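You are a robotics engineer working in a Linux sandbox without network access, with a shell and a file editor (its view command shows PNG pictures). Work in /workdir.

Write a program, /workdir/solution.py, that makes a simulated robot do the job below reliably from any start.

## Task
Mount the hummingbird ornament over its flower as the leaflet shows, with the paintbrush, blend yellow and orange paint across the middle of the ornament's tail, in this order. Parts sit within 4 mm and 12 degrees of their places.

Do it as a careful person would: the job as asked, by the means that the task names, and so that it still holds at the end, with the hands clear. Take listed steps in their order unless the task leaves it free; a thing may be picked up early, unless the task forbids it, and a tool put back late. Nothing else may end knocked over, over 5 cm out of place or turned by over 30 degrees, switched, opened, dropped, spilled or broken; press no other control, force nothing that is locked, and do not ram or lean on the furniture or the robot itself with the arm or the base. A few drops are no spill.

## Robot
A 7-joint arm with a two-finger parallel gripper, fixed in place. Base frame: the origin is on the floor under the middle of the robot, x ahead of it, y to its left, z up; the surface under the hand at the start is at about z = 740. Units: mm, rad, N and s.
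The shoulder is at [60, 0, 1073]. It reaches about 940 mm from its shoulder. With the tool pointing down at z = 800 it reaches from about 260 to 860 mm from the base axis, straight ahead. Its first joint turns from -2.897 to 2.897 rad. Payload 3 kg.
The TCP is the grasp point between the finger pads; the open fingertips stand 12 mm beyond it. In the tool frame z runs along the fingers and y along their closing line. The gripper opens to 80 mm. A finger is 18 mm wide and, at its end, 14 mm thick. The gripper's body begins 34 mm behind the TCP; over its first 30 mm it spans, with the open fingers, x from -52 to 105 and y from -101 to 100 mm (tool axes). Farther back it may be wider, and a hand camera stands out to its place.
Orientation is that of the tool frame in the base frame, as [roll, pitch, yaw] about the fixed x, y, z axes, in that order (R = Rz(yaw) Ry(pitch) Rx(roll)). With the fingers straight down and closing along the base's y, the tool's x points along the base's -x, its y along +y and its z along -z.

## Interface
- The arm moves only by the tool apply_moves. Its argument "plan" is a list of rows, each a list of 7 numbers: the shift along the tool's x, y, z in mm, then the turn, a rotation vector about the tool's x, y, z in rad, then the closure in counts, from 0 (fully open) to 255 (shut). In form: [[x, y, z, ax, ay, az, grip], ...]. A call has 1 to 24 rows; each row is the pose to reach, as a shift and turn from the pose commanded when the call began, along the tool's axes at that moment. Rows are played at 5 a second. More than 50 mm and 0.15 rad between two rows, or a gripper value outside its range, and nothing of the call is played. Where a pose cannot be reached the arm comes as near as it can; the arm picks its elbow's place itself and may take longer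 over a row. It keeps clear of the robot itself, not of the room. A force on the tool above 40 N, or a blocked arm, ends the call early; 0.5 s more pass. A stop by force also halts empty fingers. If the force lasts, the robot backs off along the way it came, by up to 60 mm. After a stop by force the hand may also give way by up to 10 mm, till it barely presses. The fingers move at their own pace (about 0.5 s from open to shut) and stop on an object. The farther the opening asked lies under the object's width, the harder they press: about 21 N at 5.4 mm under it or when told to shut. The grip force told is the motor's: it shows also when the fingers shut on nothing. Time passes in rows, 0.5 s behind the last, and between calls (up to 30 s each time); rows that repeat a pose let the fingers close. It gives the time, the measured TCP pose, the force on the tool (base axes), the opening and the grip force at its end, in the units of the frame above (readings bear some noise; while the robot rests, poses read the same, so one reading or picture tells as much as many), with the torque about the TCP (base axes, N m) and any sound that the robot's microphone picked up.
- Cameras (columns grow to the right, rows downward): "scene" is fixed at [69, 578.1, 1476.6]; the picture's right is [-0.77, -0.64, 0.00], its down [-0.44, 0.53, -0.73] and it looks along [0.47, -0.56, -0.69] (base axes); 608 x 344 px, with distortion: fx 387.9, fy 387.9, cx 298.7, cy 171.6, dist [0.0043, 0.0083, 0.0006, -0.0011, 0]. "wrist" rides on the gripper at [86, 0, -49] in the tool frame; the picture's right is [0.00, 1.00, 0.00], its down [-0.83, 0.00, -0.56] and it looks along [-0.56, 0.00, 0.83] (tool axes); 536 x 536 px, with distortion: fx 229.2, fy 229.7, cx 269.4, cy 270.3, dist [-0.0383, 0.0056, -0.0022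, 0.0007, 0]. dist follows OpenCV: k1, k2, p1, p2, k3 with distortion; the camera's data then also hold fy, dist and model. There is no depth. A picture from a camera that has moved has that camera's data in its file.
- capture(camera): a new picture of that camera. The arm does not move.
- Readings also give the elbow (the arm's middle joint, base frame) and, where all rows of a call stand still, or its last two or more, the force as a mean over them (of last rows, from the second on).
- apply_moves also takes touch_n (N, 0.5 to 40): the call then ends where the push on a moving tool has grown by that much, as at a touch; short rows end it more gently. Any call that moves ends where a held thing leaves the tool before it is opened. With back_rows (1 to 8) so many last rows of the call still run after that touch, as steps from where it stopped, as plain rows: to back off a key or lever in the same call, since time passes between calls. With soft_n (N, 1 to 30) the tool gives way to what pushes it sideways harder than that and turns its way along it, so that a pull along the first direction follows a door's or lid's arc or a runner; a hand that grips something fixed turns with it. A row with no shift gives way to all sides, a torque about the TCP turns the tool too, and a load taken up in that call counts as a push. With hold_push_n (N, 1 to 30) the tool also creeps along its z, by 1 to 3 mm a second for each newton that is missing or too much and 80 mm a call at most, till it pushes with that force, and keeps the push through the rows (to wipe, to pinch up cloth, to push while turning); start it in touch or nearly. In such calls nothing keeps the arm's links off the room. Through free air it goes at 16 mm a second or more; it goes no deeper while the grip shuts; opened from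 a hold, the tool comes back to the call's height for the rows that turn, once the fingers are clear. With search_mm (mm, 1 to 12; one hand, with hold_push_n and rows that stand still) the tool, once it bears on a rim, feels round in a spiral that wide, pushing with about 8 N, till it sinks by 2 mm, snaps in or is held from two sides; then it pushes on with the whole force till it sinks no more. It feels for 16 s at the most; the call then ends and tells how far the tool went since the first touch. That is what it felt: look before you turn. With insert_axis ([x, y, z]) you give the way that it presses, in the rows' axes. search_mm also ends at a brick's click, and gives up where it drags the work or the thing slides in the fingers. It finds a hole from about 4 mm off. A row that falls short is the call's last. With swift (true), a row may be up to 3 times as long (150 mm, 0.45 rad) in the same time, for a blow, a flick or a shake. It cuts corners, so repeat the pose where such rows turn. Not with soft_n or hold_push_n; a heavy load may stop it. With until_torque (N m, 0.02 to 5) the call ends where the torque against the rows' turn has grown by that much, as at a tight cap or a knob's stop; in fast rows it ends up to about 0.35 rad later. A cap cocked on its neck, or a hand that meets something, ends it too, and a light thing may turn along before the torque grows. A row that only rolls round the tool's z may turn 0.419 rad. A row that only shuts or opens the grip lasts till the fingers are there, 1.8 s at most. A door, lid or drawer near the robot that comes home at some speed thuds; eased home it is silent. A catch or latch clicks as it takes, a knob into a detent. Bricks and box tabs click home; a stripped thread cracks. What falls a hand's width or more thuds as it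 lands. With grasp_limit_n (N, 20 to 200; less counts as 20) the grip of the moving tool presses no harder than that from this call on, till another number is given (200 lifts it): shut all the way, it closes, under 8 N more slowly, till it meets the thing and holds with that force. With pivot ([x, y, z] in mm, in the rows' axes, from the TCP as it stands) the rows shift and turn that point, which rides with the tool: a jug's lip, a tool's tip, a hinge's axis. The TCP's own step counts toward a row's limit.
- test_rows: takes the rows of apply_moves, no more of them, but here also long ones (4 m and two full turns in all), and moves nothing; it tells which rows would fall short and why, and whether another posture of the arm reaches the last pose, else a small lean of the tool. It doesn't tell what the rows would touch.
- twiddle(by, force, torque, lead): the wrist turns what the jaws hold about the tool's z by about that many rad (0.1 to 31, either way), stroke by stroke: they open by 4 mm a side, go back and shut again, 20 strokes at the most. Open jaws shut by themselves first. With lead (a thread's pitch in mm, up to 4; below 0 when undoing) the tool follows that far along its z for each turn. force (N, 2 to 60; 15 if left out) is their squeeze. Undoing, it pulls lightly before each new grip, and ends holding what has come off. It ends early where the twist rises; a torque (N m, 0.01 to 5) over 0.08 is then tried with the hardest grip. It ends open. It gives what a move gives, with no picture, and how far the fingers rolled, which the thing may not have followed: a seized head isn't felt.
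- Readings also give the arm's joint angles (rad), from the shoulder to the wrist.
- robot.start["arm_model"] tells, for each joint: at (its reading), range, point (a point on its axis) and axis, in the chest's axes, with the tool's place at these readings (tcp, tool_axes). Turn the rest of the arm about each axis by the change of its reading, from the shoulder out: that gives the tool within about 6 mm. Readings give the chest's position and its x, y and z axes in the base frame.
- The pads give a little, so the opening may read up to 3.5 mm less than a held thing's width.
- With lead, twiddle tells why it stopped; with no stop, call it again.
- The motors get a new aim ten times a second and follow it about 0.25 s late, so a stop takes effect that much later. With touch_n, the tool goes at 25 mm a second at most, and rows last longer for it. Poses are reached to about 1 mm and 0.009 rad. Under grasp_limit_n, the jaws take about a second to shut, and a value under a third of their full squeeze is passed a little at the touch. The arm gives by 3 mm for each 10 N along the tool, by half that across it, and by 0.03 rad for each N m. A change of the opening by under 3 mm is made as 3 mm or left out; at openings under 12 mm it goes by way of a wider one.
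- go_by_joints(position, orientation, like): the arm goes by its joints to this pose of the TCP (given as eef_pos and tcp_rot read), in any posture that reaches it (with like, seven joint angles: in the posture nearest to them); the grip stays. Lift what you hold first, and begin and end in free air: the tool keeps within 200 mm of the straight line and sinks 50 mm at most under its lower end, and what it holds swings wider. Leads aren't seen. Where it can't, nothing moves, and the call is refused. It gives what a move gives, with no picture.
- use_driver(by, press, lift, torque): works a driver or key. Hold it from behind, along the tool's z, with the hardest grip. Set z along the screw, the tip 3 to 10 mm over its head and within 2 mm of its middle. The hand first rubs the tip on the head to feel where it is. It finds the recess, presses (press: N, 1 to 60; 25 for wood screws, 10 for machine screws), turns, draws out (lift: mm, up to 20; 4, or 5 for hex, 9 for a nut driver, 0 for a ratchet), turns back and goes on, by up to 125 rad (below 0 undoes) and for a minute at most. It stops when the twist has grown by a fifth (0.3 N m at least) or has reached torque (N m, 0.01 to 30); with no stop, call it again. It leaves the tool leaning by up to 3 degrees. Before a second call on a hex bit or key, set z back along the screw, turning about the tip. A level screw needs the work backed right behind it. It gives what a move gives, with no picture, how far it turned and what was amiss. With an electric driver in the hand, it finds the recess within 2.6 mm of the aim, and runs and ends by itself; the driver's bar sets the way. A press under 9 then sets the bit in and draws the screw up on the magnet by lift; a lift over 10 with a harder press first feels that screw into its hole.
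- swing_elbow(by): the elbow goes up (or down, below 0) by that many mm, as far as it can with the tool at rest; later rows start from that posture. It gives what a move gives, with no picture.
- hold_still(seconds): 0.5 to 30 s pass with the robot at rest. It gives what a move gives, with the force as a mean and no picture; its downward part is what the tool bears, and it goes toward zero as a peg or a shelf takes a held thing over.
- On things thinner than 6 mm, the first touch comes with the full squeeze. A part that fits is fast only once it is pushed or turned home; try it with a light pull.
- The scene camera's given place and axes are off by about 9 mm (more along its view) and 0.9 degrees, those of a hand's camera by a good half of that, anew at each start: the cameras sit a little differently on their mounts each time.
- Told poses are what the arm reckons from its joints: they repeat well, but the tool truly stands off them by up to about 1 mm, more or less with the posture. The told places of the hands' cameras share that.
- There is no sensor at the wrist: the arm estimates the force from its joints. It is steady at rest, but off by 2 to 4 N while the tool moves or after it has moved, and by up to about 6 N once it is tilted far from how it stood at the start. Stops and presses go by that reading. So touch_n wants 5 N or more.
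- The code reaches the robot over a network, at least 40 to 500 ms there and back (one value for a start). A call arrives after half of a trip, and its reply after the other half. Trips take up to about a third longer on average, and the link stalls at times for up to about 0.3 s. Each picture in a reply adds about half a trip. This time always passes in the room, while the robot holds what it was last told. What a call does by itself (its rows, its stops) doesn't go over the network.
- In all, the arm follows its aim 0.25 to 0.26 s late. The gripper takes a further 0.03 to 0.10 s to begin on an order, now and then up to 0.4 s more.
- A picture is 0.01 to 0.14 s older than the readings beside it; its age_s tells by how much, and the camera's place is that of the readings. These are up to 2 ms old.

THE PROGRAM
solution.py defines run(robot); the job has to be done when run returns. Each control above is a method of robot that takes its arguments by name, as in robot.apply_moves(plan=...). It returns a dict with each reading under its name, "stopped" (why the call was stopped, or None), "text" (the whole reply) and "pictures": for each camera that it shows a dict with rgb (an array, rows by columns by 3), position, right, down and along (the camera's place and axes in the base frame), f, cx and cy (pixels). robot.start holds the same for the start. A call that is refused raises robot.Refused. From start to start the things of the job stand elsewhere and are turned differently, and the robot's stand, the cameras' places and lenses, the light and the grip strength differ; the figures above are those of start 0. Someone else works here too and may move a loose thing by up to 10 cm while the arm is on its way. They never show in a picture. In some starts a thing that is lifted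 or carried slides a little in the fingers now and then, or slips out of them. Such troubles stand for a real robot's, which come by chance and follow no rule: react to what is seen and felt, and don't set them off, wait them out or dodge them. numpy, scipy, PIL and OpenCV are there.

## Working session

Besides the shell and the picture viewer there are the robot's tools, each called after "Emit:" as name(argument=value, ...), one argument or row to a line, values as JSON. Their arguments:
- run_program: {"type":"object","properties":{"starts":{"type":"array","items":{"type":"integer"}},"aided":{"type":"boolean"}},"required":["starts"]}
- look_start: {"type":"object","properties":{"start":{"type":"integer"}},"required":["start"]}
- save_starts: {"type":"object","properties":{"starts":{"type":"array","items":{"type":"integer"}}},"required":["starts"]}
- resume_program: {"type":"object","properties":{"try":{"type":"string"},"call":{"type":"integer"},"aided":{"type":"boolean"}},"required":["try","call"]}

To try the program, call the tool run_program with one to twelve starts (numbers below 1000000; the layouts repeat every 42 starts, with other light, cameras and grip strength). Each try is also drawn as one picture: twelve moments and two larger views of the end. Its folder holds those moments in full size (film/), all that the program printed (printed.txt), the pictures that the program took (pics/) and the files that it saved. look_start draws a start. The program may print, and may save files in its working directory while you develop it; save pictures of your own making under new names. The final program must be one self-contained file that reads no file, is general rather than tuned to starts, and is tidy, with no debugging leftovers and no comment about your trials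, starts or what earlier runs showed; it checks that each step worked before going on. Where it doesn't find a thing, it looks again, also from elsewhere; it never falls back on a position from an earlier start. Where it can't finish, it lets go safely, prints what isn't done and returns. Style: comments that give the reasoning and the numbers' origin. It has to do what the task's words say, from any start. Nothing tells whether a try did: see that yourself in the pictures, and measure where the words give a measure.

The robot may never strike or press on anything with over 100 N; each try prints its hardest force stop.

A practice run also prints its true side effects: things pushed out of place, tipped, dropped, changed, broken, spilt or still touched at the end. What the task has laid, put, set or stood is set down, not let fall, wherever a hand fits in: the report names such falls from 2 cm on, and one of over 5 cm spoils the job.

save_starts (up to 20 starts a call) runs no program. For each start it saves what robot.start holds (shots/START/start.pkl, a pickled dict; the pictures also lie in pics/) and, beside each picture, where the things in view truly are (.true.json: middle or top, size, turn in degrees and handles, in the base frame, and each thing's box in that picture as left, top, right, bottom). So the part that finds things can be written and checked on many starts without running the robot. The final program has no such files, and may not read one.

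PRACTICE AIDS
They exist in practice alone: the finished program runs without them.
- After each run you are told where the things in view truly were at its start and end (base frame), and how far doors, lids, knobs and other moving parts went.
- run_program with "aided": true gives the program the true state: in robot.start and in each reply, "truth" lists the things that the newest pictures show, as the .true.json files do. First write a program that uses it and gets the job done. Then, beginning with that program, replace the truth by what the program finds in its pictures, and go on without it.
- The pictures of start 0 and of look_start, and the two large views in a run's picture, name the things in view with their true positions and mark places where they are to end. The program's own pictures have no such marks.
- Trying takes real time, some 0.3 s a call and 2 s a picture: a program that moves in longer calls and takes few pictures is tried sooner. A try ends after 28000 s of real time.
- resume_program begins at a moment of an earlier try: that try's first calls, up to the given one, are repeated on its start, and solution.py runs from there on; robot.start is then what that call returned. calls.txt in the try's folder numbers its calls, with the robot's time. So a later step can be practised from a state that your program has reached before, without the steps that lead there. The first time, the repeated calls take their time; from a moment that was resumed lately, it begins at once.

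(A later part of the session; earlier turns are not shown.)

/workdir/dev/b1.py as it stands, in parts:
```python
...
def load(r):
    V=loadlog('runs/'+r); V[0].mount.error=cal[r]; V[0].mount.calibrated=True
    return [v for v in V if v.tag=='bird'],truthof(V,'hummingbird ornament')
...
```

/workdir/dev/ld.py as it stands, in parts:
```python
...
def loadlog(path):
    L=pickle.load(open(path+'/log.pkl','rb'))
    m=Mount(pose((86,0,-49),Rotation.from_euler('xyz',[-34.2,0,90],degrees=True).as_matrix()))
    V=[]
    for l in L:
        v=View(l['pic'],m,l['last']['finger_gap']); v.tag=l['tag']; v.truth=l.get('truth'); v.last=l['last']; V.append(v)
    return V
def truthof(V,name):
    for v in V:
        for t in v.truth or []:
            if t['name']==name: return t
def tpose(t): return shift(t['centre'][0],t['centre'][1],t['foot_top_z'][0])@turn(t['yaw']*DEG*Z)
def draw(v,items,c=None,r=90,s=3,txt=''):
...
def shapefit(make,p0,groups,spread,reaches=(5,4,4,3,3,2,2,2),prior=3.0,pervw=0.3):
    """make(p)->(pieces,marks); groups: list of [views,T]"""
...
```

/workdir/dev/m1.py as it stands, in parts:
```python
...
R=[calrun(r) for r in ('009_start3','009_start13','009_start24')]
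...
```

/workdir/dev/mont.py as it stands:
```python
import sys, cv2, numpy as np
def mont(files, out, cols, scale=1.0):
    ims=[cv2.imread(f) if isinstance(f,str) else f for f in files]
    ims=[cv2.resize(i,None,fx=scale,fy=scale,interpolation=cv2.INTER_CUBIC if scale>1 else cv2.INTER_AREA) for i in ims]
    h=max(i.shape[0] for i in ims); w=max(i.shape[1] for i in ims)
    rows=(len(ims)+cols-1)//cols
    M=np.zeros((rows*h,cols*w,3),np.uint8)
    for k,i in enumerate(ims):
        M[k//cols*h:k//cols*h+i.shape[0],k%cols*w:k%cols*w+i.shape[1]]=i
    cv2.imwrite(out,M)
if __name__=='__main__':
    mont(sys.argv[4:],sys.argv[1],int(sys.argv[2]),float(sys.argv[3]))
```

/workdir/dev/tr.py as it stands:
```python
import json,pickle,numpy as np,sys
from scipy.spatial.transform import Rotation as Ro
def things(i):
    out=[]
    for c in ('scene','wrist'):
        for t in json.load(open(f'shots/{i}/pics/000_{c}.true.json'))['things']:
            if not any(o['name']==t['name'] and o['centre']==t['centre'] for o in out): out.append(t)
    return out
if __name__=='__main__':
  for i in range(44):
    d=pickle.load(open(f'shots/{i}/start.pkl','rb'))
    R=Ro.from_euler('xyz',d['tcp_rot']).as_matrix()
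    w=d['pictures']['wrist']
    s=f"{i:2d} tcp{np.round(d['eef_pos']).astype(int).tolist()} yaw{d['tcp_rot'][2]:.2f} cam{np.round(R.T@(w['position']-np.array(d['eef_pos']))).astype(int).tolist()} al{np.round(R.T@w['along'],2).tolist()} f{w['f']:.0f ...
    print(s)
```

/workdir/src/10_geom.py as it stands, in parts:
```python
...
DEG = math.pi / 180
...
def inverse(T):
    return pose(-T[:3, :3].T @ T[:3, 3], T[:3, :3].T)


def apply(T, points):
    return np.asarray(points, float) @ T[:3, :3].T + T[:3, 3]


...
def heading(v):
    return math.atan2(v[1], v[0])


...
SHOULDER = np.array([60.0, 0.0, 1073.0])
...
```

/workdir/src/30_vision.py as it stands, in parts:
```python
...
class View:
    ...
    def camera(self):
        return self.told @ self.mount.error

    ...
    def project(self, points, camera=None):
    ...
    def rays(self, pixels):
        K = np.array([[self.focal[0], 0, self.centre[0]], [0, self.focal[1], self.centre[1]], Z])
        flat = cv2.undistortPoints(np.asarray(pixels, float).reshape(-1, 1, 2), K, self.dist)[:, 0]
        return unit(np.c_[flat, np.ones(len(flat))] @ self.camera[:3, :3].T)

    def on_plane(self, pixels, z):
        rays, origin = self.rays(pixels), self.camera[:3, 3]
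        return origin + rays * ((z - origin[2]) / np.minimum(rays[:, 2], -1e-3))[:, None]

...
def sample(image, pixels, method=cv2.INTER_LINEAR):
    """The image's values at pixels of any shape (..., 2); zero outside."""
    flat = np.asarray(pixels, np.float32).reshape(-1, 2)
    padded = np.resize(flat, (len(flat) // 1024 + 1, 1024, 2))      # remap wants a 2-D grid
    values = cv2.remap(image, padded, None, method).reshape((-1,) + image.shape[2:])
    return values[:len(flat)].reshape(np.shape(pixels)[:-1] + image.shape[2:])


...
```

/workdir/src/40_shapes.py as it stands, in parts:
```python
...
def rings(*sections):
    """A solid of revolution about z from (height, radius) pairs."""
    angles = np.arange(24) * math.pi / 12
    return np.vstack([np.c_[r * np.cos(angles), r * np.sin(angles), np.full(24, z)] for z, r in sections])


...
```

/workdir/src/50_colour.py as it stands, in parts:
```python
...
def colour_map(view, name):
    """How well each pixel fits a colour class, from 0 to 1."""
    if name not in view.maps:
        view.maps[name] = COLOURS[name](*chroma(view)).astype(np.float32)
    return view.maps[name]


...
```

View /workdir/dev/a.png

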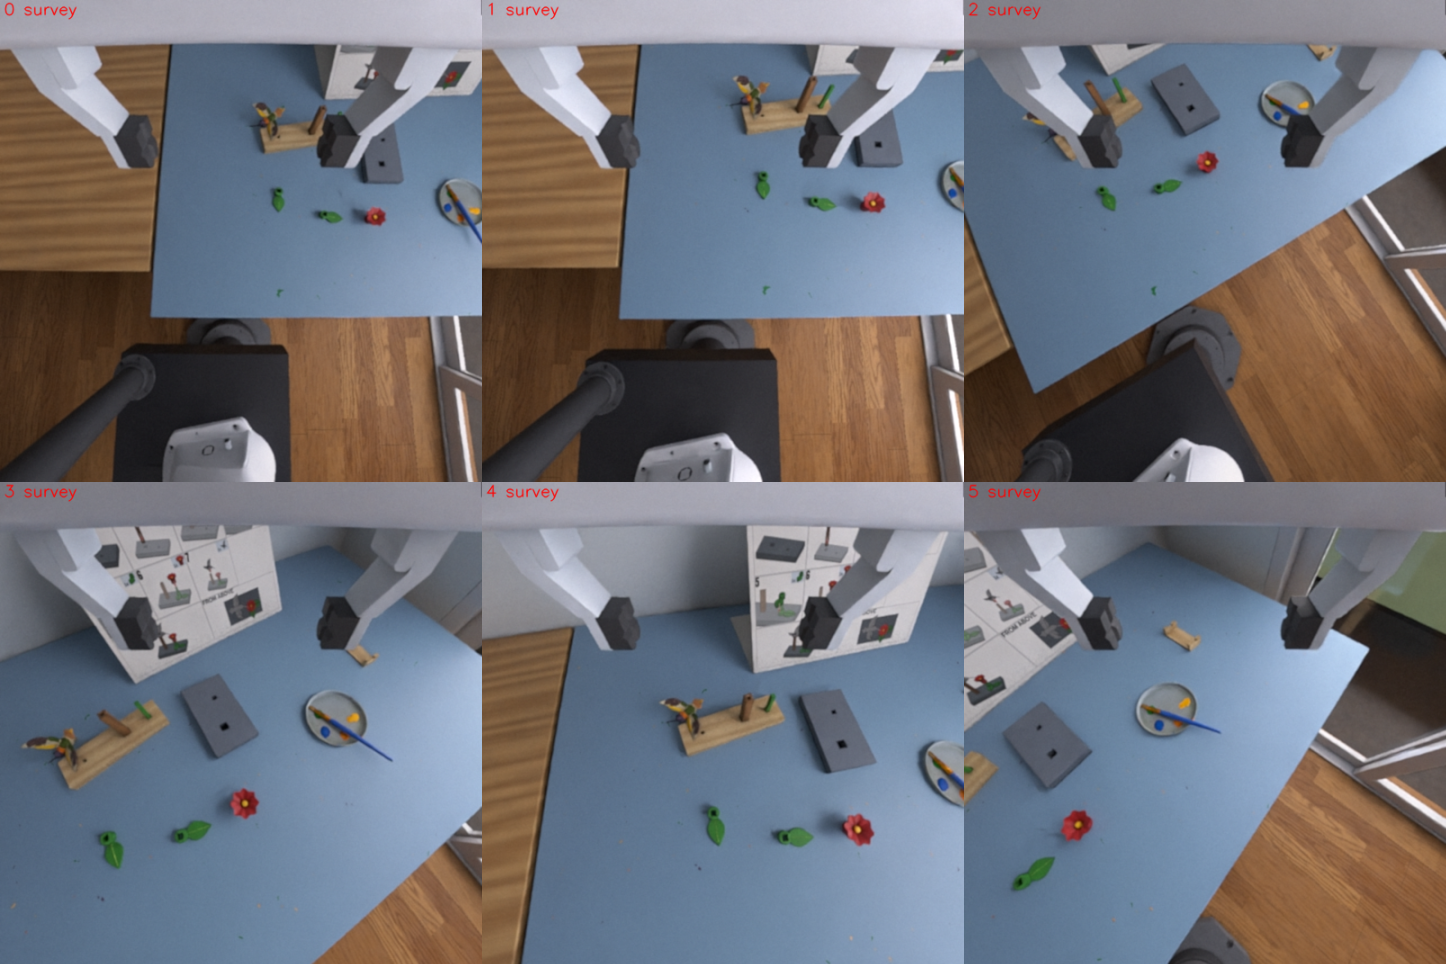

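```bash
cd /workdir && cat > dev/k2.py <<'E'
exec(open('/workdir/dev/ld.py').read())
from tr import things
for i in range(42):
    d=pickle.load(open(f'shots/{i}/start.pkl','rb')); p=np.array(d['pictures']['scene']['position'])
    th=things(i); az=[heading(np.array(t['centre'])-SHOULDER)/DEG for t in th]
    print(i,np.round(p).astype(int).tolist(),'r',int(np.hypot(*(p-SHOULDER)[:2])),'az',int(heading(p-SHOULDER)/DEG),'things',int(min(az)),int(max(az)),end=' | ' if i%2==0 else '\n')
V=loadlog('runs/009_start24')
pts={0:(137,376),1:(606-482,381),2:(1047-964,462)}
A=np.zeros((3,3));b=np.zeros(3)
for k,(x,y) in pts.items():
    v=V[k]; d=v.rays([[535-x/.9,535-y/.9]])[0]; M=np.eye(3)-np.outer(d,d); A+=M; b+=M@v.camera[:3,3]
print(np.linalg.solve(A,b))
E
python3 dev/k2.py
```

```text
0 [69, 578, 1477] r 578 az 89 things -28 43 | 1 [822, -260, 1369] r 805 az -18 things 17 68
2 [231, 971, 1861] r 986 az 80 things -14 44 | 3 [188, 360, 1531] r 382 az 70 things -28 43
4 [84, 686, 1556] r 686 az 87 things -20 46 | 5 [216, -322, 1619] r 358 az -64 things -23 38
6 [267, 828, 1319] r 853 az 75 things -22 40 | 7 [50, 603, 1503] r 603 az 90 things -22 48
8 [200, 682, 1467] r 696 az 78 things -26 38 | 9 [233, 827, 1344] r 845 az 78 things -30 34
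10 [157, 752, 1337] r 758 az 82 things -24 55 | 11 [-604, 85, 1572] r 668 az 172 things 47 91
12 [154, 673, 1529] r 679 az 82 things -17 47 | 13 [370, 688, 1594] r 754 az 65 things -13 34
14 [104, 1033, 1809] r 1034 az 87 things -14 45 | 15 [295, 708, 1512] r 746 az 71 things -19 53
16 [155, 605, 1540] r 612 az 81 things -22 38 | 17 [246, -512, 1677] r 545 az -70 things -24 26
18 [127, 743, 1385] r 746 az 84 things -23 41 | 19 [286, 990, 1366] r 1015 az 77 things -24 43
20 [369, 777, 1557] r 835 az 68 things -26 45 | 21 [265, 759, 1428] r 786 az 74 things -23 43
22 [107, -623, 1551] r 625 az -85 things -42 38 | 23 [216, -395, 1476] r 424 az -68 things -11 41
24 [972, 216, 1402] r 937 az 13 things 43 85 | 25 [26, 627, 1457] r 628 az 93 things -28 45
26 [389, 693, 1660] r 767 az 64 things -32 45 | 27 [-36, 889, 1798] r 894 az 96 things -21 42
28 [78, 799, 1357] r 799 az 88 things -31 44 | 29 [164, -330, 1398] r 346 az -72 things -5 53
30 [359, -334, 1542] r 448 az -48 things -5 46 | 31 [277, 539, 1557] r 580 az 68 things -22 26
32 [100, -385, 1311] r 387 az -84 things -7 45 | 33 [235, 566, 1615] r 592 az 72 things -24 33
34 [369, -242, 1563] r 392 az -38 things 5 52 | 35 [28, 618, 1827] r 618 az 92 things -32 39
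36 [218, 962, 1752] r 974 az 80 things -28 43 | 37 [248, 608, 1610] r 636 az 72 things -19 39
38 [-597, 620, 1548] r 903 az 136 things 16 70 | 39 [625, 224, 1611] r 607 az 21 things 49 95
40 [285, 560, 1652] r 603 az 68 things -20 43 | 41 [160, 653, 1906] r 660 az 81 things -25 29
[-153.87  179.76  745.  ]
```

```bash
cd /workdir && ls runs/009_start24/film; python3 dev/mont.py dev/a.png 2 0.8 $(ls runs/009_start24/film/* | sed -n '1p;3p') shots/39/pics/000_scene.png shots/1/pics/000_scene.png
```

```text
00_0s.png
01_5s.png
02_12s.png
03_20s.png
04_25s.png
05_33s.png
06_45s.png
07_53s.png
08_58s.png
09_64s.png
10_70s.png
11_70s.png
```

View /workdir/dev/a.png

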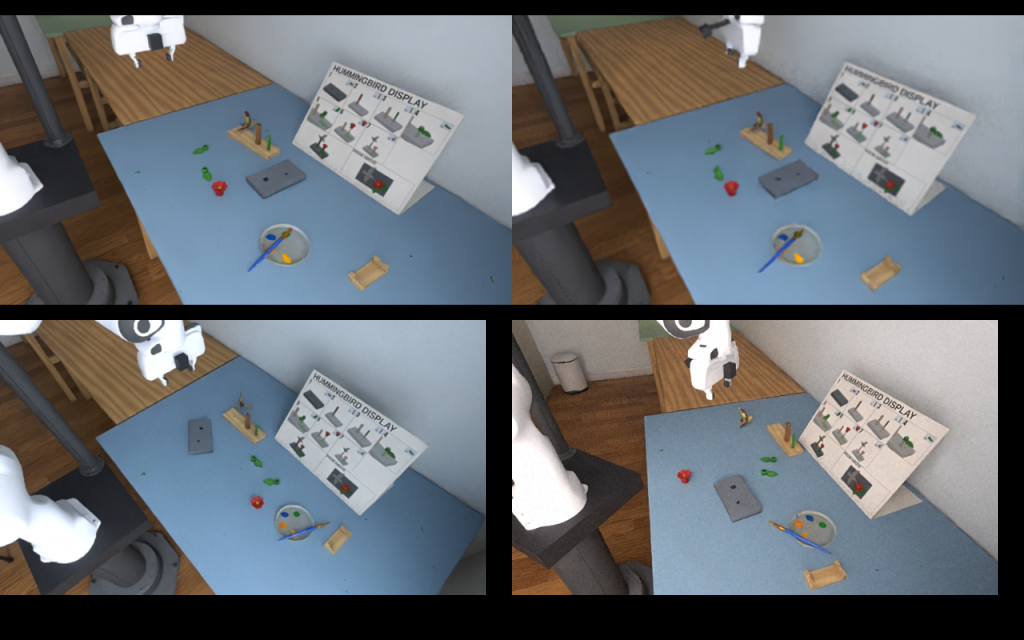

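```bash
cd /workdir && cat > dev/m3.py <<'E'
exec(open('/workdir/dev/m1.py').read().split('ims=[]')[0])
ims=[]
def ortho(v,T,z,r=80,s=2.2):
    g=np.arange(-r,r,1/s); P=np.stack([*np.meshgrid(g,-g),np.full((len(g),len(g)),z)],-1)
    im=np.ascontiguousarray(sample(v.image,v.project(apply(T,P)))[...,::-1].astype(np.uint8))
    for k in range(-r,r+1,20):
        for j in range(-r,r+1,20): cv2.circle(im,(int((k+r)*s),int((r-j)*s)),1,(255,0,255) if k or j else (0,0,255),-1)
    return im
for V in R:
    t=truthof(V,'paint dish'); v=[v for v in V if v.tag=='dish'][0]; T=tpose(t); ims.append(ortho(v,T,3))
    for c in ('yellow','orange','blue','green'):
        m=(colour_map(v,c)>.5).astype(np.uint8); n,l,st,ce=cv2.connectedComponentsWithStats(m); 
        P=apply(inverse(T),v.on_plane(ce,743)); k=[k for k in range(1,n) if np.hypot(*P[k,:2])<55 and st[k,4]>100]
        print(c,[(P[j,:2].round(1).tolist(),st[j,4]) for j in k],end=' ')
    print()
V=R[0]; t=truthof(V,'brush rest'); ims.append(ortho([v for v in V if v.tag=='brush'][0],tpose(t),20))
G=[[[v for v in V if v.tag in('dish','brush')][-1:]+[v for v in V if v.tag=='brush' and V is not R[1]],tpose(truthof(V,'paint dish'))] for V in R]
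p,sh,Ts,L=shapefit(lambda p:([rings((0,p[0]),(p[1],p[2]))],[]),[60,9,63],G,(1,1,0,0,0,0))
ims+=[draw(v,[(sh,T)],r=140,s=1.25) for v,T in L][:4]
def lf(p):
    w,y0,y1,h=p; return [np.array([(s*w,y,z) for s in(1,-1) for y,z in((y0,0),(y0+3,0),(y1,h),(y1+3,h-1))])],[]
G=[]
for V in R:
    t=truthof(V,'leaflet'); print(t)
    if t: G.append([[v for v in V if v.tag=='survey' and apply(inverse(v.camera),apply(tpose(t),lf([210,-96.5,38,265])[0][0]))[:,2].min()>60],tpose(t)])
p,sh,Ts,L=shapefit(lf,[210,-96.5,38,265],G,(.5,.5,0,0,0,.01),reaches=(10,8,6,4,3,2,2))
ims+=[draw(v,[(sh,T)],r=268,s=.65,c=(268,268)) for v,T in L][2::2][:4]
mont(ims,'dev/a.png',4,1)
E
python3 dev/m3.py
```

```text
009_start3 10 0.94 [ 6.31 -1.16  7.55] [ 0.19 -0.27 -0.09] [-0.58  0.1  -0.25] [ 0.    0.   -0.19]
009_start13 8 0.95 [ 1.62 -1.57  5.38] [0.46 0.23 0.13] [-0.88 -0.26  0.03] [0.   0.   0.34]
009_start24 8 0.9 [-0.35 -1.17 -1.17] [ 0.35 -0.12  0.06] [ 0.71  0.09 -0.55] [0.   0.   0.48]
yellow [([-34.2, -17.8], np.int32(806))] orange [([-27.4, 26.1], np.int32(628))] blue [([9.2, 37.6], np.int32(659))] green [([32.5, 5.7], np.int32(542))] 
yellow [([-33.5, -17.4], np.int32(827))] orange [([-27.6, 26.2], np.int32(658))] blue [([9.1, 38.8], np.int32(624))] green [([33.0, 7.1], np.int32(532))] 
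yellow [([-32.1, -16.0], np.int32(500))] orange [([-26.0, 30.8], np.int32(371)), ([28.9, 6.2], np.int32(193))] blue [([10.5, 39.5], np.int32(759))] green [([35.1, 13.2], np.int32(182))] 
resid 0.52 0.77 p [60.4, 9.2, 62.0]
{'name': 'leaflet', 'centre': [856.0, 15.0, 873.0], 'size': [420.0, 193.0, 265.0], 'yaw': -86.0, 'tilt': 0, 'foot_top_z': [740.0, 1005.0]}
{'name': 'leaflet', 'centre': [941.0, 54.0, 873.0], 'size': [420.0, 193.0, 265.0], 'yaw': -89.0, 'tilt': 0, 'foot_top_z': [740.0, 1005.0]}
{'name': 'leaflet', 'centre': [487.0, 958.0, 873.0], 'size': [420.0, 193.0, 265.0], 'yaw': 5.0, 'tilt': 0, 'foot_top_z': [740.0, 1005.0]}
resid 0.35 0.87 p [210.2, -93.9, 43.4, 263.0]
```

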